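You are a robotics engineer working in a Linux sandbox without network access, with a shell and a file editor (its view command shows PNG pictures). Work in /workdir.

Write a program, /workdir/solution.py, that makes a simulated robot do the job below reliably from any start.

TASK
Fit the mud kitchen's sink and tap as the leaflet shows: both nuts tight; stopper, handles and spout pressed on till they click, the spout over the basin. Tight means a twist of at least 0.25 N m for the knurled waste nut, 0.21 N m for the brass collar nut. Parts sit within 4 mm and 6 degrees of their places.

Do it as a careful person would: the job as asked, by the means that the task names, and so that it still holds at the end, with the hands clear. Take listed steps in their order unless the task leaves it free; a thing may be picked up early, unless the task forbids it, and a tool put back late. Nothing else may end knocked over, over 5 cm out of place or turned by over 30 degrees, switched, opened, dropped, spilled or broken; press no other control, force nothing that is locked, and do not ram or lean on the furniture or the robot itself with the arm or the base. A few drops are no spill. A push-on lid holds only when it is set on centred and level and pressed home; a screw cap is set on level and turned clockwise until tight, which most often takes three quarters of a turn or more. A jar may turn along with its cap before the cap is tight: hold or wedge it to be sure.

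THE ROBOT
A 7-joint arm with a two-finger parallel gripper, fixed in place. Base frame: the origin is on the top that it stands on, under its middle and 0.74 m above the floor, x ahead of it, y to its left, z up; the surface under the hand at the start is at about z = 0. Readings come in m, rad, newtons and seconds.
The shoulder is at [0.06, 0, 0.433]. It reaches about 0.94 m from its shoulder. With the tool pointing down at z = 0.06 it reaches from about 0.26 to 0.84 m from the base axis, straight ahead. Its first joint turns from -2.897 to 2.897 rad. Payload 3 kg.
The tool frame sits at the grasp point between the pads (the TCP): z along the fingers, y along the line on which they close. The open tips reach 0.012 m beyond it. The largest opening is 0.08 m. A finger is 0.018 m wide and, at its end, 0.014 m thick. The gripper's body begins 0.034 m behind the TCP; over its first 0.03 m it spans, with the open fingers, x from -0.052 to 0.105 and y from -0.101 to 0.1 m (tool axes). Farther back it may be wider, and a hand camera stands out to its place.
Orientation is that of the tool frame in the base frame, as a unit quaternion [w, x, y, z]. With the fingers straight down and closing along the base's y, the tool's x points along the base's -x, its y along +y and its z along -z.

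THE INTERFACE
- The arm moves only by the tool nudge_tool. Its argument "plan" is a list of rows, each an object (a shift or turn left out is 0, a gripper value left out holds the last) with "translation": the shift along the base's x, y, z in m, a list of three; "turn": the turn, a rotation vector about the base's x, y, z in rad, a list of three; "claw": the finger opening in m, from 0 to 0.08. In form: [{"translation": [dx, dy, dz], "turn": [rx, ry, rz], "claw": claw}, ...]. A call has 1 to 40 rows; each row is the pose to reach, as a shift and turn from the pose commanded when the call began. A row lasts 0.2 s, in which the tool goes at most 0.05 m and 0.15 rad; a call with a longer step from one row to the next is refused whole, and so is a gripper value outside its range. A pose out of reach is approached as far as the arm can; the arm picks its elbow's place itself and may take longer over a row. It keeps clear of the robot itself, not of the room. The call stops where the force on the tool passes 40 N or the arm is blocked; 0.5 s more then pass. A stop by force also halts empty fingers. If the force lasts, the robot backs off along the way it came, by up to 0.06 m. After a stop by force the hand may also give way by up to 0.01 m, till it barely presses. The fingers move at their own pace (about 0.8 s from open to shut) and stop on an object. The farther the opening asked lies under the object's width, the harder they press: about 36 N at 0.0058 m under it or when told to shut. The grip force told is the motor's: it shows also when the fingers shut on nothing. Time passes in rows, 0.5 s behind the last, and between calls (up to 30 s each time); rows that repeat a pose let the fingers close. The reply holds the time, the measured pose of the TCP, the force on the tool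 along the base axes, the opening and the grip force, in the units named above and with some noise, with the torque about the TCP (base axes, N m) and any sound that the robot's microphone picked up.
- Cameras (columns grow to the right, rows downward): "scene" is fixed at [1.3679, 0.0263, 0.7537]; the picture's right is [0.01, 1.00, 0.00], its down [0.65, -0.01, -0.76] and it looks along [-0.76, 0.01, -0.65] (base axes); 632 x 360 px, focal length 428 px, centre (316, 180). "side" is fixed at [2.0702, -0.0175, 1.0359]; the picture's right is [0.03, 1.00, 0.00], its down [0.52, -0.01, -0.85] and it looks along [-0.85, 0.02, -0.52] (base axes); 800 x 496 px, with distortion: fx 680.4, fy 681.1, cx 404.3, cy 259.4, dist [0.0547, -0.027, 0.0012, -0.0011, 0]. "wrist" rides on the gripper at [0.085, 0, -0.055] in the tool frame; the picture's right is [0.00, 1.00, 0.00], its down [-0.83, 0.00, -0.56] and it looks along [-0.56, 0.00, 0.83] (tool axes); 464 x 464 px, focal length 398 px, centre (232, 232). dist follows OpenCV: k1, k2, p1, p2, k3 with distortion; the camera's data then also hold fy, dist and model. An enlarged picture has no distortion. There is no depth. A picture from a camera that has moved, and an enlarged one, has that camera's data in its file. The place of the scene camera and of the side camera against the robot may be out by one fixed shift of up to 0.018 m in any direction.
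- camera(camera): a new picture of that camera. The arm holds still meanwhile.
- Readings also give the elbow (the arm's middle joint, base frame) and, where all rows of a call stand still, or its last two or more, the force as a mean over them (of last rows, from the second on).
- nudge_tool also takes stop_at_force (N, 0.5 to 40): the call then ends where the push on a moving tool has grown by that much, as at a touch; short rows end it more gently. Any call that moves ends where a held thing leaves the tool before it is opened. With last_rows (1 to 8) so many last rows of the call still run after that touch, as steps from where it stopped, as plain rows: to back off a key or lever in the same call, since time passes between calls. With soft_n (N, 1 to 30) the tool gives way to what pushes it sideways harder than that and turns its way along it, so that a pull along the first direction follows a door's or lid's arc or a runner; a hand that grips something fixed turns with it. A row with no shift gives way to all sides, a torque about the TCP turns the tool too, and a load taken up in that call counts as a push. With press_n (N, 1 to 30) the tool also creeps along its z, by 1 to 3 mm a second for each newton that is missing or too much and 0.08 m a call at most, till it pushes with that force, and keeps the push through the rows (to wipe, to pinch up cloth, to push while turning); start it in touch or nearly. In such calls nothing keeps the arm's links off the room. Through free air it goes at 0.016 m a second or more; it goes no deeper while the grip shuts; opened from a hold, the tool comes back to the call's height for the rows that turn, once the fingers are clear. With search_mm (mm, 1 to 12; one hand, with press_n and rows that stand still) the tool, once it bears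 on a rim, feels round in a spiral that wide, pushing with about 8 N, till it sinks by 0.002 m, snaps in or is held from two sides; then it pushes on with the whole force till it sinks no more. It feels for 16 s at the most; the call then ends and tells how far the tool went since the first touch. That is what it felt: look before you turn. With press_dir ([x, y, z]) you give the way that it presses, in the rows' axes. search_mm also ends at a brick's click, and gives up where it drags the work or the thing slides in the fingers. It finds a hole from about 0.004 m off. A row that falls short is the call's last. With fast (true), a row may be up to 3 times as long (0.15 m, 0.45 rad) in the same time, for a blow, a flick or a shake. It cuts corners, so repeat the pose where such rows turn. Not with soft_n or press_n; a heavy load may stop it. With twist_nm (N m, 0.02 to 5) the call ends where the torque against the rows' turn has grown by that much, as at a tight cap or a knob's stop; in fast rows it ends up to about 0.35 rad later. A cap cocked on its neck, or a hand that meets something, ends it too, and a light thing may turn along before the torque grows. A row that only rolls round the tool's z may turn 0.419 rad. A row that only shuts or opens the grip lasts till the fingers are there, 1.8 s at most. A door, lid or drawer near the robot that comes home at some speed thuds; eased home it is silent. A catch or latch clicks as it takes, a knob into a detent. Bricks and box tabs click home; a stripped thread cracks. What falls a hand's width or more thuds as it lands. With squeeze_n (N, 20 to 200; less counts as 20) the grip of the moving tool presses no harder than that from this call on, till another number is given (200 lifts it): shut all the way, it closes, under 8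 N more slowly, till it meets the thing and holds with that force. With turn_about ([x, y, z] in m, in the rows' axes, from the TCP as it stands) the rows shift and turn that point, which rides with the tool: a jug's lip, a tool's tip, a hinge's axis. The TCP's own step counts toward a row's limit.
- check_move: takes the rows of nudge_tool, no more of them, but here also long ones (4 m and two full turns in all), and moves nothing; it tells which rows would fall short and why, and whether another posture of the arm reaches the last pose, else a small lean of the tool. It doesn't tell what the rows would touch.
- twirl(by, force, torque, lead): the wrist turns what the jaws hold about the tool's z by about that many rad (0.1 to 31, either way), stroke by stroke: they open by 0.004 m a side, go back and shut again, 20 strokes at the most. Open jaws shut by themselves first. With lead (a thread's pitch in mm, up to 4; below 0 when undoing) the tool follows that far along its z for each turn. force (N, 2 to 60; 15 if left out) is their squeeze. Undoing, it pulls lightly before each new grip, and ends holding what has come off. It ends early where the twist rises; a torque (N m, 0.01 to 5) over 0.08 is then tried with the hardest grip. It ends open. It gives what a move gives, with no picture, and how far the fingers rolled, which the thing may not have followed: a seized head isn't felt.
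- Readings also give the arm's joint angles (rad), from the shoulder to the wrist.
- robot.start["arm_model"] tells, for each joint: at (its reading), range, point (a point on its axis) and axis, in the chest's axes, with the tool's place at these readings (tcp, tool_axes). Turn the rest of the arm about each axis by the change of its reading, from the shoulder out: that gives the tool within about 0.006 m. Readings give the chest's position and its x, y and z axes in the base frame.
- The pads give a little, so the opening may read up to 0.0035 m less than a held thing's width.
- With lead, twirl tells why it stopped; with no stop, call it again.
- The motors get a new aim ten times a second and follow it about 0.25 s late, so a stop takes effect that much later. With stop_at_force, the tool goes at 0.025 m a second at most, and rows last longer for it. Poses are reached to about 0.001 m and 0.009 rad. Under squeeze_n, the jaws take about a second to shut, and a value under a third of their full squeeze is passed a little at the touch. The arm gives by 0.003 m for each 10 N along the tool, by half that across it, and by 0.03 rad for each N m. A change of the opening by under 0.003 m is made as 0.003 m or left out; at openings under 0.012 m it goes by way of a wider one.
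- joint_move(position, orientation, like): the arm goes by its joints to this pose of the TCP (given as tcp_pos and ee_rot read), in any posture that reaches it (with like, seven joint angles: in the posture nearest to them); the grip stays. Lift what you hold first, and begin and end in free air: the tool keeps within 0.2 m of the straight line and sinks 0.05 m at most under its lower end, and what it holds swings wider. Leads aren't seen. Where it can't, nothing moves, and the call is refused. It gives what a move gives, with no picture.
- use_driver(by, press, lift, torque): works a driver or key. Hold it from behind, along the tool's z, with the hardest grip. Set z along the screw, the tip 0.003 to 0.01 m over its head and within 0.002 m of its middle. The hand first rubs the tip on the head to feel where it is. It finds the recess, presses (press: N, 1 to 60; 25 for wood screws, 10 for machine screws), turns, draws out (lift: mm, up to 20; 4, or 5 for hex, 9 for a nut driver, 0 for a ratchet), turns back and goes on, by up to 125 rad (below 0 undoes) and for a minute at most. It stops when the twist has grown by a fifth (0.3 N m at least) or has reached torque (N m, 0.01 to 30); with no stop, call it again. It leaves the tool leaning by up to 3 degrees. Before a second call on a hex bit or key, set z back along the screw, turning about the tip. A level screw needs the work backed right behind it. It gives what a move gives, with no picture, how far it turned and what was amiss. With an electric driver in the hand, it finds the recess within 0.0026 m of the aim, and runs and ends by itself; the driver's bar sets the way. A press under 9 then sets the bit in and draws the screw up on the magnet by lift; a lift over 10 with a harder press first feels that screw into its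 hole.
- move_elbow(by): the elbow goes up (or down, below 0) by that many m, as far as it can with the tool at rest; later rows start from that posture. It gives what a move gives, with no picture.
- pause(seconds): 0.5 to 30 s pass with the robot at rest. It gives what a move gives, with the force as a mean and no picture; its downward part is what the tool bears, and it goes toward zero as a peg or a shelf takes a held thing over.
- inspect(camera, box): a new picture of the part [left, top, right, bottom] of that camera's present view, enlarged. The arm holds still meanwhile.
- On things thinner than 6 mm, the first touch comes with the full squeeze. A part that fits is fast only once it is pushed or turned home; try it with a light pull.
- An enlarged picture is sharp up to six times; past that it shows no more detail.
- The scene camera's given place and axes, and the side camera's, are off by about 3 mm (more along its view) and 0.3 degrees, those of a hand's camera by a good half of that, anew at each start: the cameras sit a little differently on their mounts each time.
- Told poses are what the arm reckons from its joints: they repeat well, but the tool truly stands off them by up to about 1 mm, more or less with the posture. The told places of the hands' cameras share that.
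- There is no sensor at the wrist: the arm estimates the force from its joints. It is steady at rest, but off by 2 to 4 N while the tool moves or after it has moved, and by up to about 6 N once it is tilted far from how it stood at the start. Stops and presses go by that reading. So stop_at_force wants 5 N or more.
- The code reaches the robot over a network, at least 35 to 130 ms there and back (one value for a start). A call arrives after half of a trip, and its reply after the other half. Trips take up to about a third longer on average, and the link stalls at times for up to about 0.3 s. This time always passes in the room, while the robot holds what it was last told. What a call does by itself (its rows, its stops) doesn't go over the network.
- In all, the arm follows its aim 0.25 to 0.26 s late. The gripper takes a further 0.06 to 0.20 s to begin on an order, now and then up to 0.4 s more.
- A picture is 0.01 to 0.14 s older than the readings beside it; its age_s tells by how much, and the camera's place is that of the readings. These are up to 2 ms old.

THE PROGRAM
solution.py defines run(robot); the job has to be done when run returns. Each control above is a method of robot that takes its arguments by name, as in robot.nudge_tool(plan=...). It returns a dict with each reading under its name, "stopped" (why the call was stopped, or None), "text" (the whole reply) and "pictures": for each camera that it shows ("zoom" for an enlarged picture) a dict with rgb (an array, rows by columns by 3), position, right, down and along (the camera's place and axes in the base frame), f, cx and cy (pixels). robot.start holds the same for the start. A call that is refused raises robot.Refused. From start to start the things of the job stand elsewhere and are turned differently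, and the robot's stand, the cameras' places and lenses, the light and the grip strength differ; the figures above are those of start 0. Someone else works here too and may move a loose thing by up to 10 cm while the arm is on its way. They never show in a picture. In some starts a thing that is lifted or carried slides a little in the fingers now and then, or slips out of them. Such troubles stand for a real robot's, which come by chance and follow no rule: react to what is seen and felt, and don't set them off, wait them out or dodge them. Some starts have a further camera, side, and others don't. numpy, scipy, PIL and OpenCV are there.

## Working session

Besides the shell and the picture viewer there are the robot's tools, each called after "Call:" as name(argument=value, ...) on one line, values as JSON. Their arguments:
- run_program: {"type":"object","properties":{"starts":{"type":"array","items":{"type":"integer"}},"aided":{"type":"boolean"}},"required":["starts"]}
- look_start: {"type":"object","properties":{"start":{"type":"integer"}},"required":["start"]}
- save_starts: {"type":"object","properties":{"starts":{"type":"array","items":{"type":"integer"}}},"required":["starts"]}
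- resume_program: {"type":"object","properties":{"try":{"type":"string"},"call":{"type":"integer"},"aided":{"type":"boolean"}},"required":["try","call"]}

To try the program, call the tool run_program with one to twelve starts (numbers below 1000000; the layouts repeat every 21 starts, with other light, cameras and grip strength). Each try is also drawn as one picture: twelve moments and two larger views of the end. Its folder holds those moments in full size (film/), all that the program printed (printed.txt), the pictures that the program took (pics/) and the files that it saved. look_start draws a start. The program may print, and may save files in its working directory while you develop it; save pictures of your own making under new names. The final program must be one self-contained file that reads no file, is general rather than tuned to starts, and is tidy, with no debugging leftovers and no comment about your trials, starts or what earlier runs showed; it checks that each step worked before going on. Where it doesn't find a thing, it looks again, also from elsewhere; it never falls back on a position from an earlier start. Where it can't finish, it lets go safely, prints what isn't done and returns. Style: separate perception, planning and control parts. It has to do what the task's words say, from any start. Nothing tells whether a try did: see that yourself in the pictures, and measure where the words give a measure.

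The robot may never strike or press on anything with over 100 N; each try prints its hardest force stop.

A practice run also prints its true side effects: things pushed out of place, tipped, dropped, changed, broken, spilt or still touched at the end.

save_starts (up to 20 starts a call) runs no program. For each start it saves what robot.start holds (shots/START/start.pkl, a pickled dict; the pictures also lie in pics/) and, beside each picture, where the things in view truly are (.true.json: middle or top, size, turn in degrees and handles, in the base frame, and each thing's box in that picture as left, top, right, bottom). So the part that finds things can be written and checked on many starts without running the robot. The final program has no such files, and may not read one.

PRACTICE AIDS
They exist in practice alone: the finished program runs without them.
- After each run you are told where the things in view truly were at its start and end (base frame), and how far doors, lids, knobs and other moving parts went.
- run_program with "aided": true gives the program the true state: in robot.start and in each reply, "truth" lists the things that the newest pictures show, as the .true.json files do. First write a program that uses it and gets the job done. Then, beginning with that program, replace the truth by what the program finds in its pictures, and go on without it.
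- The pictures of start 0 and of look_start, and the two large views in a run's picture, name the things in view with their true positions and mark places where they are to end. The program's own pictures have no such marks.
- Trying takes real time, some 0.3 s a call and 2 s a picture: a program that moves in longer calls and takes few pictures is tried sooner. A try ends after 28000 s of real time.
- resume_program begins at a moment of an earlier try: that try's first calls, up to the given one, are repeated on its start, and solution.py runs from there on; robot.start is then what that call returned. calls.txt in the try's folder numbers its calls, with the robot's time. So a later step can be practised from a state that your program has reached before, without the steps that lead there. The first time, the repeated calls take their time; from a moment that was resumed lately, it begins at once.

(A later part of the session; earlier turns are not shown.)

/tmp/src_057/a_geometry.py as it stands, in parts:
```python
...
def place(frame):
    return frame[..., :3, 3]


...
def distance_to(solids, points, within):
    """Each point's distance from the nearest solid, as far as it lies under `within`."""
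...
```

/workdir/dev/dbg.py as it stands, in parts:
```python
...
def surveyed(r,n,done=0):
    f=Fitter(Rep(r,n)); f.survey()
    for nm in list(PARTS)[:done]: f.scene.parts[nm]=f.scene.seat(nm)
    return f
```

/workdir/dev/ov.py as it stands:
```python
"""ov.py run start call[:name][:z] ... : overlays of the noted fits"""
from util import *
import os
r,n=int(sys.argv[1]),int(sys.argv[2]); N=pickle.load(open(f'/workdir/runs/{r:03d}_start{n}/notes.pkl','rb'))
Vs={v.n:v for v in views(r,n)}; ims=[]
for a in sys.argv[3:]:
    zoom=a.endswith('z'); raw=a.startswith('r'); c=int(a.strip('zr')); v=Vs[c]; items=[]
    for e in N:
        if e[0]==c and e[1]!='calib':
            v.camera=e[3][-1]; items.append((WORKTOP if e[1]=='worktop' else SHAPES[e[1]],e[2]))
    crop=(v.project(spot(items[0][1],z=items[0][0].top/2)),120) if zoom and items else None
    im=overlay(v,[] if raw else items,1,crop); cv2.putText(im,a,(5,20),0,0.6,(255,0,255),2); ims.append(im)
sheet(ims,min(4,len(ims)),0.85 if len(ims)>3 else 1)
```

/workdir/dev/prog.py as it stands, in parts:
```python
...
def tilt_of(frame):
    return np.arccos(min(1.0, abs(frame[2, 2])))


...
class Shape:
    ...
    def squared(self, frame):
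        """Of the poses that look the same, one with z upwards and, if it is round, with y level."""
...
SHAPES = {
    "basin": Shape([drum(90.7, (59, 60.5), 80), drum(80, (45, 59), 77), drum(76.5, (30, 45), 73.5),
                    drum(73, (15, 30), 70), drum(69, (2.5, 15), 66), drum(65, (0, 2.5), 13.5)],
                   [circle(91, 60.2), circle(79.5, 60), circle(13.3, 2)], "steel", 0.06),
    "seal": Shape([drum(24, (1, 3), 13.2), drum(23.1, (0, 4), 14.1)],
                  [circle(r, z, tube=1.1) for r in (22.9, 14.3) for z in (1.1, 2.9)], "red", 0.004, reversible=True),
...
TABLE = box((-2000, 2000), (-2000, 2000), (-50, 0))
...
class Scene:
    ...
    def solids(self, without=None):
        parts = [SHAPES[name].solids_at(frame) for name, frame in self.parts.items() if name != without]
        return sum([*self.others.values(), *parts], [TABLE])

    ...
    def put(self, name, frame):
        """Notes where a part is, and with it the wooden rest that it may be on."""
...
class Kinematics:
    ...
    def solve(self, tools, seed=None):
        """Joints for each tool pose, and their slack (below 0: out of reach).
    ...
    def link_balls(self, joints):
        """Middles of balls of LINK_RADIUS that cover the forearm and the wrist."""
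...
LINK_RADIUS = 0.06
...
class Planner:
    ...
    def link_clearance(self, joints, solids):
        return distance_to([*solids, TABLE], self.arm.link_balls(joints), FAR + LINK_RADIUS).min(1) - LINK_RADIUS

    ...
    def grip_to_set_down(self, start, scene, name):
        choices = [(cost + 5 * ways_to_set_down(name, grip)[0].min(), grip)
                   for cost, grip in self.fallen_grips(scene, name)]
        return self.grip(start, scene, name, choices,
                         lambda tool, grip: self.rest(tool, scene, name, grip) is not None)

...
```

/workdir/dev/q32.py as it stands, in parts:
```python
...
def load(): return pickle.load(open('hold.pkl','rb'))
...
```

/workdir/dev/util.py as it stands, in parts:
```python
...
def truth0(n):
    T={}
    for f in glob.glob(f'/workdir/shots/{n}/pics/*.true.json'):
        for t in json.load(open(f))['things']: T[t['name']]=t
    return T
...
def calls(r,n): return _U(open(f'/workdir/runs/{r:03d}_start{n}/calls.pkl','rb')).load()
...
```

```bash
cd /workdir && cat src/d_finders.py
```

```text
def find_worktop(view):
    """The worktop's pose from its red and blue dots, or None."""
    def dots(colour):
        _, _, stats, middles = cv2.connectedComponentsWithStats((view.colour(colour) > 0.4).astype(np.uint8))
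        points = view.on_level(middles + 0.5, DECK * MM)
        radii = np.sqrt(stats[:, cv2.CC_STAT_AREA] / np.pi) * view.pixel_size(points)
        return points[np.abs(radii / MM - DOT_RADIUS) < 3.5]

    results = []
    for red, blue in itertools.product(dots("red"), dots("blue")):
        if abs(apart(red, blue) / MM - (DOTS["blue"] - DOTS["red"])) < 10:
            yaw = np.arctan2(red[0] - blue[0], blue[1] - red[1])
            frame = level((red + blue) / 2, yaw) @ pose((-STEM_LINE * MM, 0, -DECK * MM))
            results.append(fit(WORKTOP, frame, [view], (0.006, 0.006, 0, 0, 0, 0.03)))
    frame, support = max(results, key=lambda result: result[1], default=(None, 0))
    return frame if support > 0.4 else None


def calibrate(views, worktop, mount):
    """The worktop's pose and the camera's true mount, from views of the worktop all round."""
    leeway = np.array([0.01, 0.01, 0, 0.002, 0.002, 0.03] + [0.004] * 3 + [0.006] * 3)

    def corrected(values):
        return np.array([worktop, mount]) @ poses((values * leeway).reshape(2, 6))

    def misses(values):
        frame, camera = corrected(values)
        return np.concatenate([((o.view.project(carry(frame, o.points), o.view.tool @ camera) - targets)
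                                * normals).sum(1) * weights for o, (targets, normals, weights) in found] + [values])

    values = np.zeros(12)
    for reach in (10, 6, 4, 3, 2, 2):
        frame, camera = corrected(values)
        for view in views:
            view.camera = view.tool @ camera
        found = [(o, o.match(frame, reach)) for o in outlines_of(WORKTOP, frame, views)]
        values = least_squares(misses, values, loss="cauchy", f_scale=reach / 4).x
    return corrected(values)


def find_leaflet(views, worktop):
    """The leaflet stands behind the worktop; it is told by the table's colour round its face."""
    def face(across, up):
        return np.array([(LEAFLET_TOP[0] * u, y, LEAFLET_TOP[1] * u) for y in across for u in up]) * MM

    width, height = np.linspace(-195, 195, 9), np.linspace(0.05, 0.95, 6)
    inner = np.vstack([face(width, (0.05, 0.5, 0.95)), face((-195, 195), height)])
    outer = np.vstack([face(width, (0,)) + 0.015 * EX, face((-225, 225), height)])
    frames = np.array([worktop @ level((x, y, 0), yaw) for x in np.arange(-0.42, -0.15, 0.01)
                       for y in np.arange(-0.22, 0.221, 0.01) for yaw in np.arange(-0.6, 0.61, 0.05)])
    merit = 0
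    for view in views:
        table = view.colour("table") - 0.5
        table[view.covered(finger_solids(view.opening), view.tool) | view.covered(WORKTOP.solids, worktop)] = 0
        table = cv2.copyMakeBorder(table[1:-1, 1:-1], 1, 1, 1, 1, cv2.BORDER_CONSTANT, value=0)
        merit += (view.sample(table, view.project(carry(frames, outer))).mean(1)
                  - view.sample(table, view.project(carry(frames, inner))).mean(1))
    screens = WORKTOP.solids_at(worktop)
    return fit(LEAFLET, frames[np.argmax(merit)], views, (0.012, 0.015, 0, 0, 0, 0.05), screens=screens)


CELL = 2 * MM


def stencils(shape):
    """For each way that the shape may be turned: its area seen from above, and a band round it."""
    skin = shape.skin(CELL)
    reach = apart(skin, 0).max()
    middle = int(reach / CELL) + 8
    for yaw in np.arange(0, min(shape.period, np.pi) or 1e-3, 0.008 / reach):
        area = np.zeros((2 * middle + 1,) * 2, np.float32)
        area[tuple(np.round(carry(level((0, 0, 0), yaw), skin)[:, :2] / CELL).astype(int).T + middle)] = 1
        area = cv2.morphologyEx(area, cv2.MORPH_CLOSE, np.ones((2, 2)), anchor=(0, 0))
        band = cv2.dilate(area, np.ones((11, 11))) - cv2.dilate(area, np.ones((3, 3)))
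        yield yaw, area / area.sum(), band / band.sum()


def colour_matches(shape, view, height, possible, count=3):
    """The best places (match, pose) for the shape, standing at that height, going by its colour."""
    middle = view.on_level(view.centre, height + shape.top)
    steps = np.arange(-0.8, 0.8, CELL / norm(middle - place(view.camera))) * norm(middle - place(view.camera))
    cells = middle + steps[:, None, None] * EX + steps[None, :, None] * EY
    pixels = view.project(cells)
    shown = view.holds(pixels) & (view.sample(view.finger_mask(), pixels) < 0.5)
    colour = view.sample(view.colour(shape.colour), pixels) * shown
    doubt = np.where(shown, colour, 0.5).astype(np.float32)
    yaws, matches = [], []
    for yaw, area, band in stencils(shape):
        yaws.append(yaw)
        matches.append(cv2.filter2D(colour, -1, area) * (1 - cv2.filter2D(doubt, -1, band)) ** 2)
    best, which = np.max(matches, 0) * possible(cells - shape.top * UP), np.argmax(matches, 0)
    results = []
    for _ in range(count):
        cell = np.unravel_index(best.argmax(), best.shape)
        results.append((best[cell], level(cells[cell] - shape.top * UP, yaws[which[cell]])))
        best[apart(cells, cells[cell]) < 0.03] = 0
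    return results


def find_part(shape, views, height, screens, possible):
    """The likeliest pose for an upright part, and its merit from 0 to 1."""
    matches = [(match, frame, view) for view in views
               for match, frame in colour_matches(shape, view, height, possible) if match > 0.15]
    turn = 0.012 / apart(shape.skin(), 0).max() if shape.period else 0
    best = None, 0.0
    for match, frame, view in sorted(matches, key=lambda entry: -entry[0])[:5]:
        for yaw in (0, np.pi) if shape.period > np.pi else (0,):
            found, support = fit(shape, frame @ level((0, 0, 0), yaw), [view], (0.005, 0.005, 0, 0, 0, turn),
                                 screens=screens)
            if (merit := support * np.sqrt(match)) > best[1]:
                best = found, merit
    return best


NEUTRAL = 0.35            # the colour match that speaks neither for a pose nor against it


def patches(view, colour):
    """For each patch of the colour map: its middle pixel, its mask, its width and the side of its area."""
    mask = cv2.morphologyEx((colour > 0.4).astype(np.uint8), cv2.MORPH_OPEN, np.ones((3, 3)))
    mask = cv2.morphologyEx(mask, cv2.MORPH_CLOSE, np.ones((7, 7)))
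    count, labels, stats, middles = cv2.connectedComponentsWithStats(mask)
    for label in range(1, count):
        pixel = view.pixel_size(view.on_level(middles[label], 0.04))
        yield middles[label], labels == label, norm(stats[label, 2:4]) * pixel, np.sqrt(stats[label, 4]) * pixel


def find_lying(shape, target, views, colours, screens, guesses):
    """The pose of a part that lies near the target in whatever way, and its merit from 0 to 1.

    Chrome shows its colour only where it faces the sky. So the upward faces are first brought
    onto as much of the colour as they can cover in all of the views. Then the edges are fitted,
    for the best of these poses and for the guesses."""
    skin, normals = shape.surface(240)
    middle = pose(shape.ball[0])
    levers = np.array([np.sqrt(np.mean(np.cross(skin - place(middle), axis) ** 2) * 3) for axis in np.eye(3)])
    spread = np.r_[1, 1, 1, 1 / levers * (1, 1, bool(shape.period))]

    def match(stack):
        """How much each point faces upwards, and how well it has the colour."""
        points = carry(stack, skin)
        return ramp(stack[..., 2, :3] @ normals.T, 0.3, 1), np.mean(
            [view.sample(colour, view.project(points)) for view, colour in zip(views, colours)], 0)

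    def cover(stack, _):
        upward, colour = match(stack)
        under_table = -(stack[:, 2, :3] @ skin.T).min(1) - stack[:, 2, 3] - MM
        return (upward * (colour - NEUTRAL)).mean(1) - 10 * under_table.clip(0)

    def alike(first, second):
        return distance_to(shape.solids, carry(inv(first) @ second, skin), 0.01).max() < 4 * MM

    tips = [(0, 0, 0), np.pi * EX] + [side * np.pi / 2 * axis for side in (-1, 1) for axis in (EX, EY)]
    turns = [level((0, 0, 0), yaw) @ pose(turn=tip) for tip in tips for yaw in np.arange(0, 2 * np.pi, 0.7)]
    turns += list(poses(np.c_[np.zeros((40, 3)), Rotation.random(40, 0).as_rotvec()]))
    frames = pose(target) @ np.array(turns) @ inv(middle)
    frames = climb(cover, frames, middle, spread * (1, 1, 1, 0, 0, 0), (0.02, 0.01, 0.005), 20)
    frames = climb(cover, frames, middle, spread, np.geomspace(0.007, 0.0007, 12), 20)
    best = None, 0.0
    for frame in [*guesses, *distinct(frames, alike, 14)]:
        frame, support = fit(shape, frame, views, 0.002 * spread, frame @ middle, screens)
        upward, colour = match(frame[None])
        sunk = -distance_to(screens, carry(frame, skin), 0).min()
        merit = support * ramp(np.average(colour, weights=upward), 0.1, 0.7) ** 0.5 * ramp(sunk, 0.012, 0.002)
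        if merit > best[1]:
            best = frame, merit
    return best


def colour_share(shape, frame, view, screens=()):
    """How well the part has its colour if it stands at that pose: its top, or the whole of it."""
    skin = shape.skin(4 * MM)
    skin = skin[view.sees(carry(frame, skin), shape.solids_at(frame) + list(screens))]
    if not len(skin):
        return 0.0
    match = view.sample(view.colour(shape.colour), view.project(carry(frame, skin))[None])[0]
    on_top = np.abs(skin[:, 2] - shape.top) < 2.5 * MM
    return max(match.mean(), match[on_top].mean() if on_top.sum() >= 3 else 0.0)


HOLD_DOUBT = 0.14


def find_held(name, frame, view, screens):
    """The pose of a part that was gripped at that pose, and its support.

    It has stayed put, or slid downwards, or swung round. One picture tells distances badly, so
    each of these has to fit much better than the ones before to be believed."""
    shape, roll = SHAPES[name], 0.12 if name == "spout" else 0.02
    if name == "seal":
        shape, frame = SQUEEZED_SEAL, frame @ level((0, 0, 0), yaw_of(inv(frame) @ view.tool))
    plumb = level(place(view.tool), np.arctan2(-view.tool[0, 1], view.tool[1, 1]))
    snug, loose = (0.0007, 0.0007, 0.0007, max(0.01, roll / 4), 0.01, 0.01), (0.003, 0.001, 0.003, 0.03, 0.06, 0.02)
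    best, most = refine(shape, frame, [view], snug, plumb, screens, (3, 2.5, 2))
    for leeway, pivot, search in ((snug, plumb, (0.001, 0.001, 0.007, roll, 0.02, 0.02)),
                                  (loose, view.tool, (0.007, 0.001, 0.007, max(0.04, roll), 0.15, 0.03))):
        found, support = fit(shape, frame, [view], leeway, pivot, screens, search)
        best, most = found if support > most + HOLD_DOUBT else best, max(most, support)
    return best, most


class Scene:
    """What has been seen: the worktop, the leaflet, the wooden rests and the parts."""

    def __init__(self):
        self.worktop = None
        self.parts = {}
        self.others = {"unexplored": [box((-2000, 2000), (-2000, 2000), (0, 280))]}
        self.last_seen = {}       # where the parts that are missing were last
        self.bare_spots = []      # places on the table that parts were handed out on

    def solids(self, without=None):
        parts = [SHAPES[name].solids_at(frame) for name, frame in self.parts.items() if name != without]
        return sum([*self.others.values(), *parts], [TABLE])

    def screens(self, without=None):
        return [solid for key, solids in self.others.items() if key != "unexplored" for solid in solids] + [
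            solid for name, frame in self.parts.items() if name != without for solid in SHAPES[name].solids_at(frame)]

    def set_worktop(self, frame):
        self.worktop, self.others["worktop"] = frame, WORKTOP.solids_at(frame)

    def seat(self, name, height=None):
        x, y, z = PARTS[name].seat
        return self.worktop @ level(np.array([x, y, z if height is None else height]) * MM, PARTS[name].turn)

    def offset(self, name):
        """How far the part is from its seat: sideways, upwards and by its angle."""
        frame, period = inv(self.seat(name)) @ self.parts[name], SHAPES[name].period
        turn = abs(wrap(yaw_of(frame), period)) if period else 0
        return apart(place(frame), 0), frame[2, 3], max(tilt_of(frame), turn)

    def is_set_on(self, name):
        if name not in self.parts:
            return False
        aside, above, angle = self.offset(name)
        low = above < (PARTS[name].set_on - PARTS[name].seat[2] + 3) * MM
        return low and (aside < 0.02 if name == "basin" else aside < 4 * MM and angle < 0.15)

    def is_home(self, name):
        """The seal may still sit up its tube; the nut takes it down."""
        aside, above, angle = self.offset(name)
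        return self.is_set_on(name) and aside < 4 * MM and (name == "seal" or above < 3 * MM and angle < 0.07)

    def lose(self, name):
        if name in self.parts:
            self.last_seen[name] = spot(self.parts.pop(name), *SHAPES[name].ball[0])

    def in_bounds(self, points):
        x, y, _ = np.moveaxis(carry(inv(self.worktop), points), -1, 0)
        return (np.abs(x + 0.13) < 0.33) & (np.abs(y) < 0.65)

    def on_table(self, points):
        free = distance_to(self.others["worktop"] + self.others.get("leaflet", []), points * (1, 1, 0), 0.01) > 0.008
        return free & (apart(points, place(self.worktop)) > 0.12) & self.in_bounds(points)

    def put(self, name, frame):
        """Notes where a part is, and with it the wooden rest that it may be on."""
        self.parts[name] = frame
        if tilt_of(frame) < 0.1 and abs(frame[2, 3] - REST_HEIGHT.get(name, -1)) < 3 * MM:
            if name == "seal":
                self.others["seal rest"] = [solid.at(level(place(frame) * (1, 1, 0))) for solid in SEAL_REST]
            if name == "spout":
                board = level(place(frame), yaw_of(frame)) @ pose(-place(SPOUT_ON_BOARD))
                self.others["board"] = [solid.at(board) for solid in BOARD]

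    def find_standing(self, name, views, possible):
        """The likeliest pose for a part that stands as it was handed out, and its merit."""
        screens = self.others["worktop"] + self.others.get("leaflet", [])
        if name != "spout":
            return find_part(SHAPES[name], views, REST_HEIGHT.get(name, 0), screens, possible)
        board, merit = find_part(BOARD_WITH_SPOUT, views, 0, screens, possible)
        return None if board is None else board @ SPOUT_ON_BOARD, merit

    def find_handed_out(self, name, views):
        """Looks all over the views for a part that stands as it was handed out."""
        frame, merit = self.find_standing(name, views, self.on_table)
        note("search", name, merit, frame)
        if merit < (0.45 if name == "spout" else 0.55):
            return False
        self.put(name, frame)
        if name not in REST_HEIGHT:
            self.bare_spots.append(place(frame))
        return True

    def stray_colour(self, name, view):
        """Where the view shows the part's colour, other than on the things that are known."""
        hidden = view.covered(self.others["leaflet"] + ROBOT_STAND, pose()) | (view.finger_mask() > 0)
        hidden |= ~view.table_mask() & ~view.covered(self.others["worktop"], pose())
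        things = [[solid] for solid in self.others["worktop"]]
        things += [self.others[key] for key in ("board", "seal rest") if key in self.others]
        things += [SHAPES[other].solids_at(frame) for other, frame in self.parts.items() if other != name]
        colour = np.where(hidden, np.float32(NEUTRAL), view.colour(SHAPES[name].colour) * view.foreign(things))
        for _, mask, width, _ in patches(view, colour):
            if width > 6 * SHAPES[name].ball[1]:
                colour[mask] = NEUTRAL
        return colour

    def leads(self, name, view):
        """The places where the view may show a missing part, the likeliest first."""
        leads, radius = [], SHAPES[name].ball[1]
        for pixel, _, width, side in patches(view, self.stray_colour(name, view)):
            if width > 0.7 * radius and side > 0.25 * radius:
                ray = np.linspace(place(view.camera), view.on_level(pixel, 0), 200)
                point = ray[np.argmax(distance_to(self.solids(name), ray, 0.02) < 0.01)]
                if self.in_bounds(point):
                    away = apart(point, self.last_seen.get(name, point))
                    leads.append((abs(np.log(width / (2.4 * radius))) + away / 0.3, point))
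        return [point for _, point in sorted(leads, key=lambda lead: lead[0])]

    def find_stray(self, name, target, views):
        """Looks for a part in views from round the target. It may have fallen over or onto something."""
        shape = SHAPES[name]
        colours = [self.stray_colour(name, view) for view in views]
        standing, _ = self.find_standing(name, views, lambda points: apart(points, target) < 2 * shape.ball[1])
        guesses = [] if standing is None else [standing]
        frame, merit = find_lying(shape, target, views, colours, self.screens(name), guesses)
        note("stray", name, merit, frame, views)
        if merit < 0.5:
            return False
        frame = shape.squared(frame)
        for height in (0, REST_HEIGHT["seal"]) if name == "seal" else (0,):
            if frame[2, 2] > np.cos(0.08) and abs(frame[2, 3] - height) < 2.5 * MM:
                frame = level(np.r_[place(frame)[:2], height], yaw_of(frame))
        self.put(name, frame)
        return True

    def accept(self, name, views, frame, support):
        """Notes a part at a fitted pose if its edges and its colour bear that out."""
        colour = max(colour_share(SHAPES[name], frame, view, self.screens(name)) for view in views)
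        note("confirm", name, support, colour, frame, self.parts[name], None, views)
        if support < 0.4 or colour < 0.3 * ramp(support, 0.75, 0.55):     # glare may hide the colour
            return False
        self.parts[name] = frame
        return True

    def confirm(self, name, views, leeway, search=None):
        """Looks for a part about where it was last known."""
        return self.accept(name, views, *fit(SHAPES[name], self.parts[name], views, leeway, None, self.screens(name),
                                             search))

    def confirm_held(self, name, view, grip):
        """Looks for a part that was taken in that grip."""
        return self.accept(name, [view], *find_held(name, view.tool @ inv(grip), view, self.screens(name)))

    def is_still_there(self, name, view, leeway):
        """A view in which something stands before the part says nothing against it."""
        hidden = not outlines_of(SHAPES[name], self.parts[name], [view], self.screens(name))
        return hidden or self.confirm(name, [view], leeway)
```

```bash
cd /workdir/dev && python ov.py 57 18 r113 r120 r128 r173 && cp ../v.png ../v0.png; ls ../runs/057_start18/film
```

```text
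00_0s.png
01_36s.png
02_103s.png
03_162s.png
04_254s.png
05_364s.png
06_507s.png
07_701s.png
08_916s.png
09_1129s.png
10_1322s.png
11_1499s.png
```

View /workdir/v0.png

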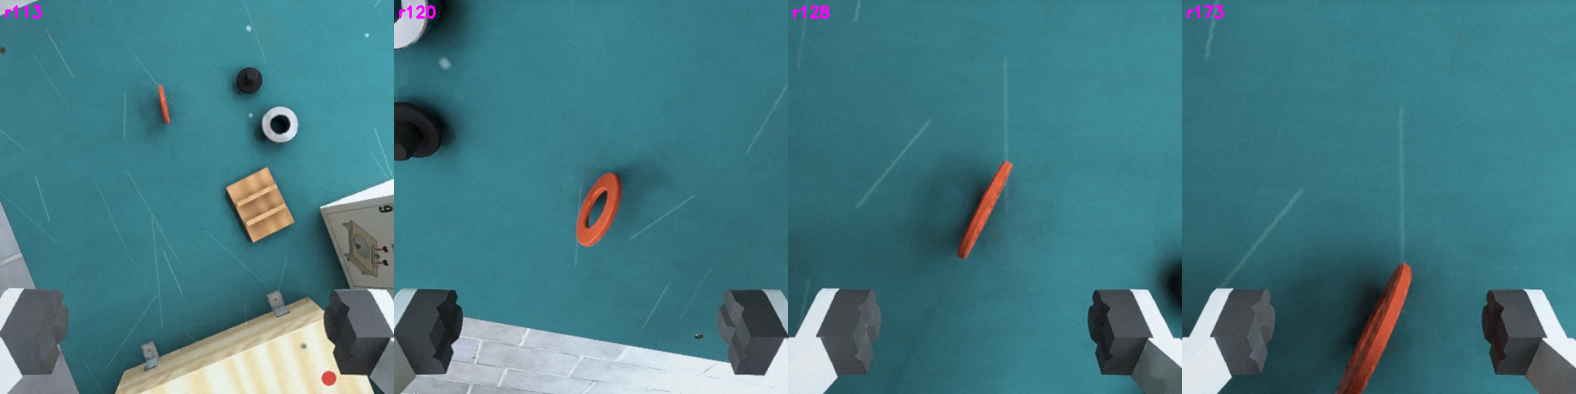

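View /workdir/runs/057_start18/film.png

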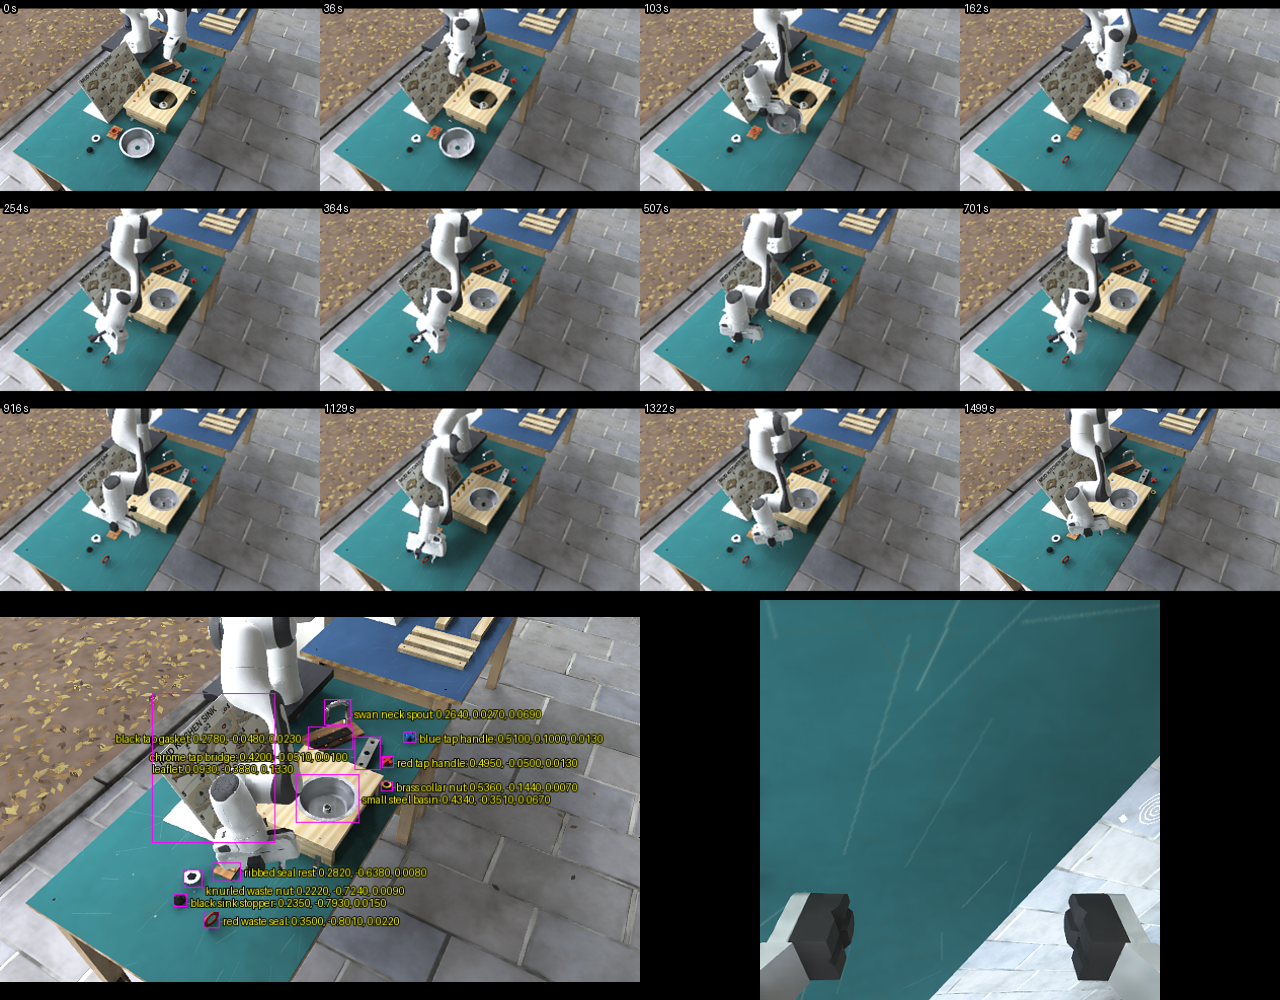

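```bash
cd /workdir/dev && cat util.py dbg.py; cat harness.py | head -120
```

```text
import sys,pickle,glob,json; sys.path.insert(0,'/workdir/dev')
import numpy as np, cv2
from prog import *
from vis0 import sheet
np.set_printoptions(precision=2,suppress=True,linewidth=200)
def L(r,n=6): return pickle.load(open(f'/workdir/runs/{r:03d}_start{n}/log.pkl','rb'))
def truth0(n):
    T={}
    for f in glob.glob(f'/workdir/shots/{n}/pics/*.true.json'):
        for t in json.load(open(f))['things']: T[t['name']]=t
    return T
ca=unit(np.array([-0.5625,0,0.8268])); M0=np.eye(4); M0[:3,:3]=np.c_[[0,1,0],np.cross(ca,[0,1,0]),ca]; M0[:3,3]=[.085,0,-.055]
C6=np.array([1.41,0.59,0.48,2.89,1.17,0.63])*1e-3
M6=np.load('/workdir/dev/mount6.npy')
def V(e,M=M6):
    T=np.eye(4); T[:3,:3]=e['R']; T[:3,3]=e['p']; return View(e['pic'],T,e['w'],M)
def overlay(view,items,scale=1,crop=None,screens=()):
    im=view.rgb.copy(); o=np.zeros(2)
    if crop is not None:
        c,h=crop; o=np.clip(np.round(c-h),0,464-2*h).astype(int); im=im[o[1]:o[1]+2*h,o[0]:o[0]+2*h]; scale=scale*232/h
    im=cv2.resize(im,None,fx=scale,fy=scale,interpolation=cv2.INTER_CUBIC)
    for sh,T in items:
        ol=Outline(sh,T,view,screens)
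        for u in (ol.pixels(T)-o)*scale-0.5: cv2.circle(im,tuple(np.round(u*16).astype(int).tolist()),14,(255,255,0),-1,cv2.LINE_AA,4)
    return im
TN={'basin':'small steel basin','seal':'red waste seal','waste nut':'knurled waste nut','stopper':'black sink stopper','gasket':'black tap gasket','bridge':'chrome tap bridge','collar nut':'brass collar nut','red handle':'red tap handle','blue handle':'blue tap handle','spout':'swan neck spout'}
def true_pose(T,name):
    t=T[TN[name]]
    if name=='spout':
        g=T['black tap gasket']; u=heading(np.radians(t['yaw']+90))
        if (np.array(t['centre'])-g['centre'])@u<0: u=-u
        return level([*(np.array(t['centre'])+u*0.0405)[:2],0.01],np.arctan2(-u[1],-u[0]))
    return level([*t['centre'][:2],t['foot_top_z'][0]],np.radians(t['yaw']))
class _U(pickle.Unpickler):
    def find_class(s,m,n): return RuntimeError if n=='Refused' else super().find_class(m,n)
def calls(r,n): return _U(open(f'/workdir/runs/{r:03d}_start{n}/calls.pkl','rb')).load()
def told_mount(start):
    p=start['pictures']['wrist']; return inv(tool_pose(start))@pose(p['position'],Rotation.from_matrix(np.c_[p['right'],p['down'],p['along']]).as_rotvec())
def views(r,n,M=None):
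    d=calls(r,n); out=[]; last=d['start']; M=told_mount(last) if M is None else M
    for i,(name,k,rep) in enumerate(d['calls']):
        if isinstance(rep,Exception): continue
        if 'tcp_pos' in rep: last=rep
        for cam,p in rep.get('pictures',{}).items():
            if cam in('wrist','zoom'): v=View(p,tool_pose(last),last['gripper_width'],M); v.n=i+1; out.append(v)
    return out
"""state after the survey of a record"""
from util import *
import prog
class Rep:
    Refused=RuntimeError
    def __init__(s,r,n): d=calls(r,n); s.start=d['start']; s.c=d['calls']; s.i=0
    def __getattr__(s,name):
        def f(**k):
            nm,_,r=s.c[s.i]; s.i+=1; assert nm==name,(s.i,nm,name)
            if isinstance(r,Exception): raise r
            return r
        return f
prog.note=lambda *a:None
def surveyed(r,n,done=0):
    f=Fitter(Rep(r,n)); f.survey()
    for nm in list(PARTS)[:done]: f.scene.parts[nm]=f.scene.seat(nm)
    return f


import pickle as _pk
def say(*a):
    with open('say.txt','a') as f: print(*a,file=f)
np.set_printoptions(precision=3,suppress=True,linewidth=220)
class Tap:
    """records every call; replays an earlier record first if given"""
    def __init__(s,robot,replay=None,upto=0):
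        s.r=robot; s.Refused=robot.Refused if robot else RuntimeError; s.log=[]; s.old=[]; s.start=robot.start if robot else None
        if replay:
            d=_pk.load(open(replay,'rb')); s.start=d['start']; s.old=d['calls'][:upto]
    def __getattr__(s,name):
        def f(**k):
            n=len(s.log)
            if n<len(s.old):
                nm,k0,r=s.old[n]
                assert nm==name,(n,nm,name)
                k=k0
            else:
                try: r=getattr(s.r,name)(**k)
                except s.Refused as e: r=e
            s.log.append((name,k,r))
            if isinstance(r,Exception): say(n+1,name,'REFUSED',r); raise r
            if 'tcp_pos' in r and name!='pause':
                known=('clock','tcp_pos','ee_rot','wrist_force','moment','gripper_width','grasp_force','joint angles','elbow','chest position','chest axes',"joints allow a turn about the tool's z of",'mean force','stops so far')
                extra=[l[:160] for l in r['text'].split('\n') if l.split(':')[0] not in known]
                say('  ',n+1,name[:5],len(k.get('plan',[])),{a:b for a,b in k.items() if a not in('plan','like','position','orientation')} or '','t%.0f'%r['clock'],np.round(np.array(r['tcp_pos'])*1e3,1),'F',r['wrist_force'],'w',r['gripper_width'],'q3 %.2f q5 %.2f'%(r['joint angles'][2],r['joint angles'][4]),*extra)
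            return r
        return f
    def save(s): _pk.dump(dict(start=s.start,calls=s.log),open('calls.pkl','wb'))
NOTES=[]; TAP=[None]
def _p(f): return np.round(place(f)*1e3,1)
def note(kind,*a):
    n=len(TAP[0].log) if TAP[0] else 0
    if kind=='confirm':
        name,sup,col,f,old,pivot,vs=a; R=(old if pivot is None else pivot)[:3,:3]
        NOTES.append((n,name,f,[v.camera for v in vs]))
        say('*',n,'confirm',name,'sup %.2f col %.2f'%(sup,col),_p(f),'d',np.round((place(f)-place(old))@R*1e3,1),'r',np.round(turn_between(old,f)@R,3))
    elif kind=='search': say('*',n,'search',a[0],'%.2f'%a[1],None if a[2] is None else (_p(a[2]),round(float(np.degrees(yaw_of(a[2]))))))
    elif kind=='stray':
        nm,m,f,vs=a
        if f is not None: NOTES.append((n,nm,f,[v.camera for v in vs])); say('*',n,'stray',nm,'%.2f'%m,'mid',np.round(spot(f,*SHAPES[nm].ball[0])*1e3,1),'tilt %.0f'%np.degrees(np.arccos(np.clip(f[2,2],-1,1))),TRUTH(nm))
        else: say('*',n,'stray',nm,'none',TRUTH(nm))
    elif kind=='local': NOTES.append((n,'worktop',a[1],[a[3].camera])); say('*',n,'local %.2f'%a[0],np.round(place(inv(a[2])@a[1])*1e3,2))
    elif kind=='calibrated': say('*',n,'W',_p(a[0]),np.degrees(turn_between(np.eye(4),a[0])),'mount',_p(a[1])); NOTES.append((n,'calib',a[0],a[1]))
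    elif kind=='leaflet': say('*',n,'leaflet %.2f'%a[0],_p(a[1]))
    else: say('*',n,kind,*[np.round(x,4) if isinstance(x,(float,tuple,np.ndarray)) else x for x in a])
def devrun(robot,body,replay=None,upto=0):
    import traceback,time,builtins
    tap=TAP[0]=Tap(robot,replay,upto); t=time.time()
    globals()['print']=lambda *a,**k: builtins.print(*a,**k) if k else say('#',*a)
    try: body(tap)
    except Exception: say(traceback.format_exc())
    finally:
        say('real time %.0f'%(time.time()-t)); tap.save(); _pk.dump(NOTES,open('notes.pkl','wb'))

def resumed(tap,done):
    """survey from the record, then go on from the present state"""
    f=Fitter(tap); f.survey(); tap.old=[]; f.hand.reading=tap.r.start; f.hand.aim=f.hand.tool
    for n in done: f.scene.parts[n]=f.scene.seat(n)
    return f

TN={'basin':'small steel basin','seal':'red waste seal','waste nut':'knurled waste nut','stopper':'black sink stopper','gasket':'black tap gasket','bridge':'chrome tap bridge','collar nut':'brass collar nut','red handle':'red tap handle','blue handle':'blue tap handle','spout':'swan neck spout'}
def TRUTH(nm):
    for _,_,r in TAP[0].log[::-1][:3]:
        tt=r.get('truth') if isinstance(r,dict) else None
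        if tt:
            tt=tt['things'] if isinstance(tt,dict) else tt
            e=[x for x in tt if x['name']==TN[nm]]
            if e: return 'true %s tilt %s'%(np.round(np.array(e[0]['centre'])*1e3).tolist(),e[0]['tilt'])
    return ''

def hand_now(tap,rec):
    """a Hand for a resumed run"""
    now=tap.start; tap.start=_pk.load(open(rec,'rb'))['start']; h=Hand(tap); h.reading=now; h.aim=h.tool; return h
```

```bash
cd /workdir/dev && cat > s1.py <<'E'
from dbg import *
f=surveyed(57,18,1)
d=calls(57,18)
for c in (129,130,136,142,148,171,173,201,231):
    r=d['calls'][c-1][2]
    if 'joint angles' not in r: continue
    q=np.array([r['joint angles']])
    balls=f.planner.arm.link_balls(q)
    print(c,q.round(2),np.round(r['elbow'],3))
    for k,s in list(f.scene.others.items())+[('table',[TABLE])]:
        dd=distance_to(s,balls,0.3)[0]-LINK_RADIUS
        print('   ',k,round(dd.min()*1e3,1),dd.argmin(),(balls[0,dd.argmin()]*1e3).round())
T=truth0(18)
print(T['leaflet'])
print([ (place(s.frame) if hasattr(s,'frame') else None) for s in f.scene.others['leaflet']][:1])
E
python s1.py; grep -n "leaflet" ../runs/057_start18/say.txt | head; cat ../src/a_geometry.py | sed -n 1,250p
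```

```text
129 [[-1.3   1.37  0.02  1.05 -0.77  0.03 -2.37]] [ 0.15 -0.31  0.41]
    worktop 20.5 1 [ 276. -568.  149.]
    leaflet 42.1 0 [ 234. -620.  183.]
    seal rest 79.0 1 [ 276. -568.  149.]
    board 240.0 0 [ 234. -620.  183.]
    table 89.3 1 [ 276. -568.  149.]
130 [[-1.34  1.64  0.2   0.65 -0.68  0.19 -2.63]] [ 0.15 -0.3   0.33]
    worktop 1.2 3 [ 293. -535.  150.]
    leaflet 35.3 10 [ 147. -298.  330.]
    seal rest 50.0 1 [ 310. -584.  122.]
    board 240.0 0 [ 254. -628.  145.]
    table 61.8 1 [ 310. -584.  122.]
136 [[-1.35  1.64  0.22  0.65 -0.7   0.2  -2.65]] [ 0.14 -0.3   0.33]
    worktop 3.5 3 [ 293. -535.  152.]
    leaflet 35.6 10 [ 145. -299.  332.]
    seal rest 52.0 1 [ 309. -585.  124.]
    board 240.0 0 [ 253. -629.  147.]
    table 64.0 1 [ 309. -585.  124.]
142 [[-1.34  1.65  0.2   0.63 -0.69  0.21 -2.62]] [ 0.15 -0.3   0.33]
    worktop 0.9 3 [ 295. -535.  149.]
    leaflet 34.6 10 [ 148. -296.  328.]
    seal rest 50.4 1 [ 312. -584.  122.]
    board 240.0 0 [ 256. -628.  146.]
    table 62.0 1 [ 312. -584.  122.]
148 [[-1.34  1.66  0.21  0.62 -0.7   0.21 -2.62]] [ 0.15 -0.3   0.33]
    worktop 0.3 3 [ 294. -535.  149.]
    leaflet 33.0 10 [ 148. -296.  326.]
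    seal rest 49.6 1 [ 311. -584.  121.]
    board 240.0 0 [ 255. -629.  145.]
    table 61.3 1 [ 311. -584.  121.]
171 [[-1.33  1.68  0.21  0.58 -0.65  0.22 -2.67]] [ 0.15 -0.29  0.32]
    worktop -0.0 3 [ 299. -535.  148.]
    leaflet 30.2 10 [ 149. -293.  319.]
    seal rest 50.1 1 [ 315. -585.  121.]
    board 240.0 0 [ 258. -628.  143.]
    table 61.4 1 [ 315. -585.  121.]
201 [[-1.33  1.68  0.21  0.57 -0.66  0.22 -2.66]] [ 0.15 -0.29  0.32]
    worktop -1.9 3 [ 298. -535.  146.]
    leaflet 28.8 10 [ 149. -292.  317.]
    seal rest 48.5 1 [ 315. -585.  120.]
    board 240.0 0 [ 257. -627.  142.]
    table 59.7 1 [ 315. -585.  120.]
231 [[-1.34  1.71  0.26  0.53 -0.68  0.24 -2.7 ]] [ 0.15 -0.29  0.31]
    worktop -2.5 3 [ 300. -535.  145.]
    leaflet 25.0 10 [ 150. -289.  310.]
    seal rest 48.9 1 [ 317. -586.  120.]
    board 240.0 0 [ 258. -627.  141.]
    table 59.9 1 [ 317. -586.  120.]
{'name': 'leaflet', 'centre': [0.119, -0.392, 0.133], 'size': [0.42, 0.193, 0.265], 'yaw': 89.0, 'tilt': 0, 'foot_top_z': [0.0, 0.265], 'box': [153, 63, 290, 227]}
[array([ 0.22, -0.39, -0.  ])]
10:* 21 leaflet 0.76 [ 216.  -389.7   -0. ]
"""Fits the mud kitchen's sink and tap in the order of the leaflet.

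Geometry    poses, solids and the shapes of the parts, the worktop and the robot
Perception  finds shapes in the wrist camera's pictures, by colour first and then by edges
Planning    chooses grips, viewpoints and paths that are in reach and clear of things
Control     moves the arm and the fingers and takes the pictures
The job     the steps of the leaflet, each one checked before the next begins

Poses are 4 x 4 matrices; units are metres, radians and newtons unless a name says otherwise.
"""
import itertools
from dataclasses import dataclass, field
from functools import cached_property

import cv2
import numpy as np
from scipy.ndimage import gaussian_filter1d
from scipy.optimize import least_squares
from scipy.spatial.transform import Rotation

# ======================================================================================
# Geometry
# ======================================================================================

MM = 0.001
EX, EY, UP = np.eye(3)
inv = np.linalg.inv
norm = np.linalg.norm


class Trouble(Exception):
    """Something did not go as planned; the step may look afresh and try again."""


def pose(shift=(0, 0, 0), turn=(0, 0, 0)):
    matrix = np.eye(4)
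    matrix[:3, :3] = cv2.Rodrigues(np.array(turn, float))[0]
    matrix[:3, 3] = shift
    return matrix


def poses(changes):
    """A stack of poses from rows of six numbers: a shift and a turn."""
    matrices = np.tile(np.eye(4), (len(changes), 1, 1))
    matrices[:, :3, :3], matrices[:, :3, 3] = Rotation.from_rotvec(changes[:, 3:]).as_matrix(), changes[:, :3]
    return matrices


def level(position, yaw=0.0):
    return pose(position, (0, 0, yaw))


def place(frame):
    return frame[..., :3, 3]


def shifted(frame, shift):
    return pose(shift) @ frame


def carry(frame, points):
    """The points, given in the frame (or in each of a stack of frames), in the outer frame."""
    return points @ np.swapaxes(frame[..., :3, :3], -1, -2) + frame[..., None, :3, 3]


def spot(frame, x=0.0, y=0.0, z=0.0):
    return (frame @ (x, y, z, 1))[:3]


def turn_between(first, second):
    return Rotation.from_matrix(second[:3, :3] @ first[:3, :3].T).as_rotvec()


def blend(first, second, share):
    """The pose that lies this share of the way from the first to the second."""
    result = pose(turn=share * turn_between(first, second)) @ first
    result[:3, 3] = place(first) + share * (place(second) - place(first))
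    return result


def yaw_of(frame):
    return np.arctan2(frame[1, 0], frame[0, 0])


def tilt_of(frame):
    return np.arccos(min(1.0, abs(frame[2, 2])))


def wrap(angle, period=2 * np.pi):
    return (angle + period / 2) % period - period / 2


def unit(vectors):
    return vectors / np.maximum(norm(vectors, axis=-1, keepdims=True), 1e-12)


def heading(angle):
    return np.stack([np.cos(angle), np.sin(angle), np.zeros_like(angle)], -1)


def apart(first, second):
    """The level distance between two points."""
    return norm((np.asarray(first) - second)[..., :2], axis=-1)


def hand_down(position, yaw=0.0, pitch=0.0, roll=0.0):
    """A tool pose with the fingers down and the camera looking along the yaw.

    Pitch leans the hand away from its camera's side, roll leans it towards a finger."""
    upright = level(position, yaw) @ np.diag([-1.0, 1, -1, 1])
    return upright @ pose(turn=(roll, 0, 0)) @ pose(turn=(0, pitch, 0))


@dataclass
class Solid:
    """A box, widened all round its z axis by a radius and drilled along it by a bore."""
    low: np.ndarray
    high: np.ndarray
    radius: float = 0.0
    bore: float = 0.0
    frame: np.ndarray = field(default_factory=pose)

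    def at(self, frame):
        return Solid(self.low, self.high, self.radius, self.bore, frame @ self.frame)

    def ball(self):
        """The middle and the radius of a ball that holds the solid."""
        half = (self.high - self.low) / 2
        return spot(self.frame, *(self.low + half)), np.hypot(norm(half[:2]) + self.radius, half[2])

    def corners(self):
        rim = self.radius * heading(np.arange(12) * np.pi / 6)
        corners = np.array(list(itertools.product(*zip(self.low, self.high))))
        return carry(self.frame, (corners[:, None] + rim).reshape(-1, 3))

    def distance(self, points):
        local = (points - place(self.frame)) @ self.frame[:3, :3]
        x, y, z = np.moveaxis(np.maximum(self.low - local, local - self.high), -1, 0)
        side = np.hypot(x.clip(0), y.clip(0)) + np.maximum(x, y).clip(max=0) - self.radius
        if self.bore:
            side = np.maximum(side, self.bore - np.hypot(local[..., 0], local[..., 1]))
        return np.hypot(side.clip(0), z.clip(0)) + np.maximum(side, z).clip(max=0)

    def skin(self, pitch):
        """Points on the solid, about a pitch apart."""
        def span(low, high):
            return np.linspace(low, high, 1 + int(np.ceil((high - low) / pitch)))

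        if self.radius:
            rings = [r * heading(span(0, 2 * np.pi * r) / r) for r in span(max(self.bore, MM), self.radius)]
            points = np.vstack([np.vstack(rings) + z * UP for z in span(self.low[2], self.high[2])])
        else:
            points = np.array(list(itertools.product(*map(span, self.low, self.high))))
        points = carry(self.frame, points)
        return points[np.abs(self.distance(points)) < 0.1 * MM]


def box(xs, ys, zs, bore=0.0):
    """A box from three ranges in mm."""
    low, high = np.sort([xs, ys, zs]).T * MM
    return Solid(low, high, bore=bore * MM)


def drum(radius, zs, bore=0.0, at=(0, 0)):
    """An upright cylinder or ring, in mm."""
    return Solid(UP * zs[0] * MM, UP * zs[1] * MM, radius * MM, bore * MM, pose(np.r_[at, 0] * MM))


def rod(radius, start, end):
    """A cylinder between two points, in mm."""
    along = np.subtract(end, start)
    turn = Rotation.align_vectors([along], [UP])[0].as_rotvec()
    return drum(radius, (0, norm(along))).at(pose(np.multiply(start, MM), turn))


def distance_to(solids, points, within):
    """Each point's distance from the nearest solid, as far as it lies under `within`."""
    flat = points.reshape(-1, 3)
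    nearest = np.full(len(flat), float(within))
    low, high = flat.min(0), flat.max(0)
    for solid in solids:
        middle, reach = solid.ball()
        if norm(middle - middle.clip(low, high)) < reach + within:
            near = np.flatnonzero(((flat - middle) ** 2).sum(1) < (reach + within) ** 2)
            nearest[near] = np.minimum(nearest[near], solid.distance(flat[near]))
    return nearest.reshape(points.shape[:-1])


# An edge is a list of rows: a point, the direction there and, for a tube's outline, its radius.

def circle(radius, z, at=(0, 0), tube=0.0):
    angles = np.linspace(0, 2 * np.pi, int(np.clip(4 * radius, 24, 120)), endpoint=False)
    return np.c_[(radius * heading(angles) + (*at, z)) * MM, heading(angles + np.pi / 2), 0 * angles + tube * MM]


def line(*corners, tube=0.0, pitch=3.0):
    rows = []
    for start, end in zip(corners, corners[1:]):
        along = np.subtract(end, start)
        count = int(np.clip(norm(along) / pitch, 1, 40))
        rows += [[*(start + along * (i + 0.5) / count) * MM, *unit(along), tube * MM] for i in range(count)]
    return np.array(rows)


def frame_edges(xs, ys, z, tube=0.0):
    return line(*[(xs[i], ys[j], z) for i, j in ((0, 0), (1, 0), (1, 1), (0, 1), (0, 0))], tube=tube)


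@dataclass
class Shape:
    """What a thing looks like, with the origin in the middle of its foot."""
    solids: list
    edges: list
    colour: str = ""
    top: float = 0.0          # height of the face that shows its colour
    period: float = 0.0       # the turn after which it looks the same; 0 for round things
    reversible: bool = False  # it is the same either way up

    def solids_at(self, frame):
        return [solid.at(frame) for solid in self.solids]

    def edges_at(self, frame):
        return [np.c_[carry(frame, rows[:, :3]), rows[:, 3:6] @ frame[:3, :3].T, rows[:, 6]] for rows in self.edges]

    def skin(self, pitch=8 * MM):
        return np.vstack([solid.skin(pitch) for solid in self.solids])

    def surface(self, count):
        """So many points spread over the outside, and the outward directions there."""
        skin = self.skin(2 * MM)
        skin = skin[np.random.default_rng(0).permutation(len(skin))[:8 * count]]
        probes = skin[:, None] + 0.3 * MM * np.vstack([np.eye(3), -np.eye(3)])
        depths = distance_to(self.solids, probes, MM)
        outer = depths.max(1) > 0.15 * MM
        return skin[outer][:count], unit(depths[:, :3] - depths[:, 3:])[outer][:count]

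    @cached_property
    def ball(self):
        """The shape's middle, and how far it reaches from there."""
        skin = self.skin()
        middle = (skin.min(0) + skin.max(0)) / 2
        return middle, norm(skin - middle, axis=1).max()

    def squared(self, frame):
        """Of the poses that look the same, one with z upwards and, if it is round, with y level."""
        if self.reversible and frame[2, 2] < 0:
            frame = frame @ pose(self.top * UP, np.pi * EX)
        if not self.period:
            frame = frame @ level((0, 0, 0), np.arctan2(frame[2, 1], frame[2, 0]))
        return frame
```

```bash
cd /workdir/dev && cat > s2.py <<'E'
from dbg import *
import time
f=surveyed(57,18,1)
N=pickle.load(open('/workdir/runs/057_start18/notes.pkl','rb'))
fr=[e for e in N if e[0]==123][0][2]
f.scene.put('seal',SHAPES['seal'].squared(fr))
P=f.planner
for R in (0.06,0.07,0.075,0.08,0.09):
    prog.LINK_RADIUS=R
    t=time.time()
    g=P.grip_to_set_down(f.hand.aim,f.scene,'seal')
    prog.LINK_RADIUS=0.06
    if g is None: print(R,None); continue
    tool=f.scene.parts['seal']@g
    q,sl=P.arm.solve([tool])
    print(R,place(tool)*1e3,'tilt',tilt_of(tool),'closing.z',g[2,1],q.round(2),sl,P.link_clearance(q,f.scene.solids('seal'))*1e3,time.time()-t)
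E
python s2.py; cat plan_all.py
```

```text
0.06 [ 350.14 -800.57   31.7 ] tilt 0.7000000000000002 closing.z 0.8930008943616254 [[-1.24  1.65  0.    0.64 -0.28  0.16 -2.82]] [0.08] [1.73] 2.263247013092041
0.07 None
0.075 None
0.08 None
0.09 None
from dbg import *
import time
def truth_scene(n):
    T=truth0(n); sc=Scene(); del sc.others['unexplored']
    st=pickle.load(open(f'/workdir/shots/{n}/start.pkl','rb'))
    return T,sc,st
if __name__=='__main__':
    for n in range(20):
        T=truth0(n); print(n,[k for k in list(TN.values())+['leaflet','ribbed seal rest','tap parts board'] if k not in T],end=' ')
    print(); print(truth0(1).get('leaflet')); print(json.load(open('/workdir/shots/1/pics/000_scene.true.json')).keys())
```

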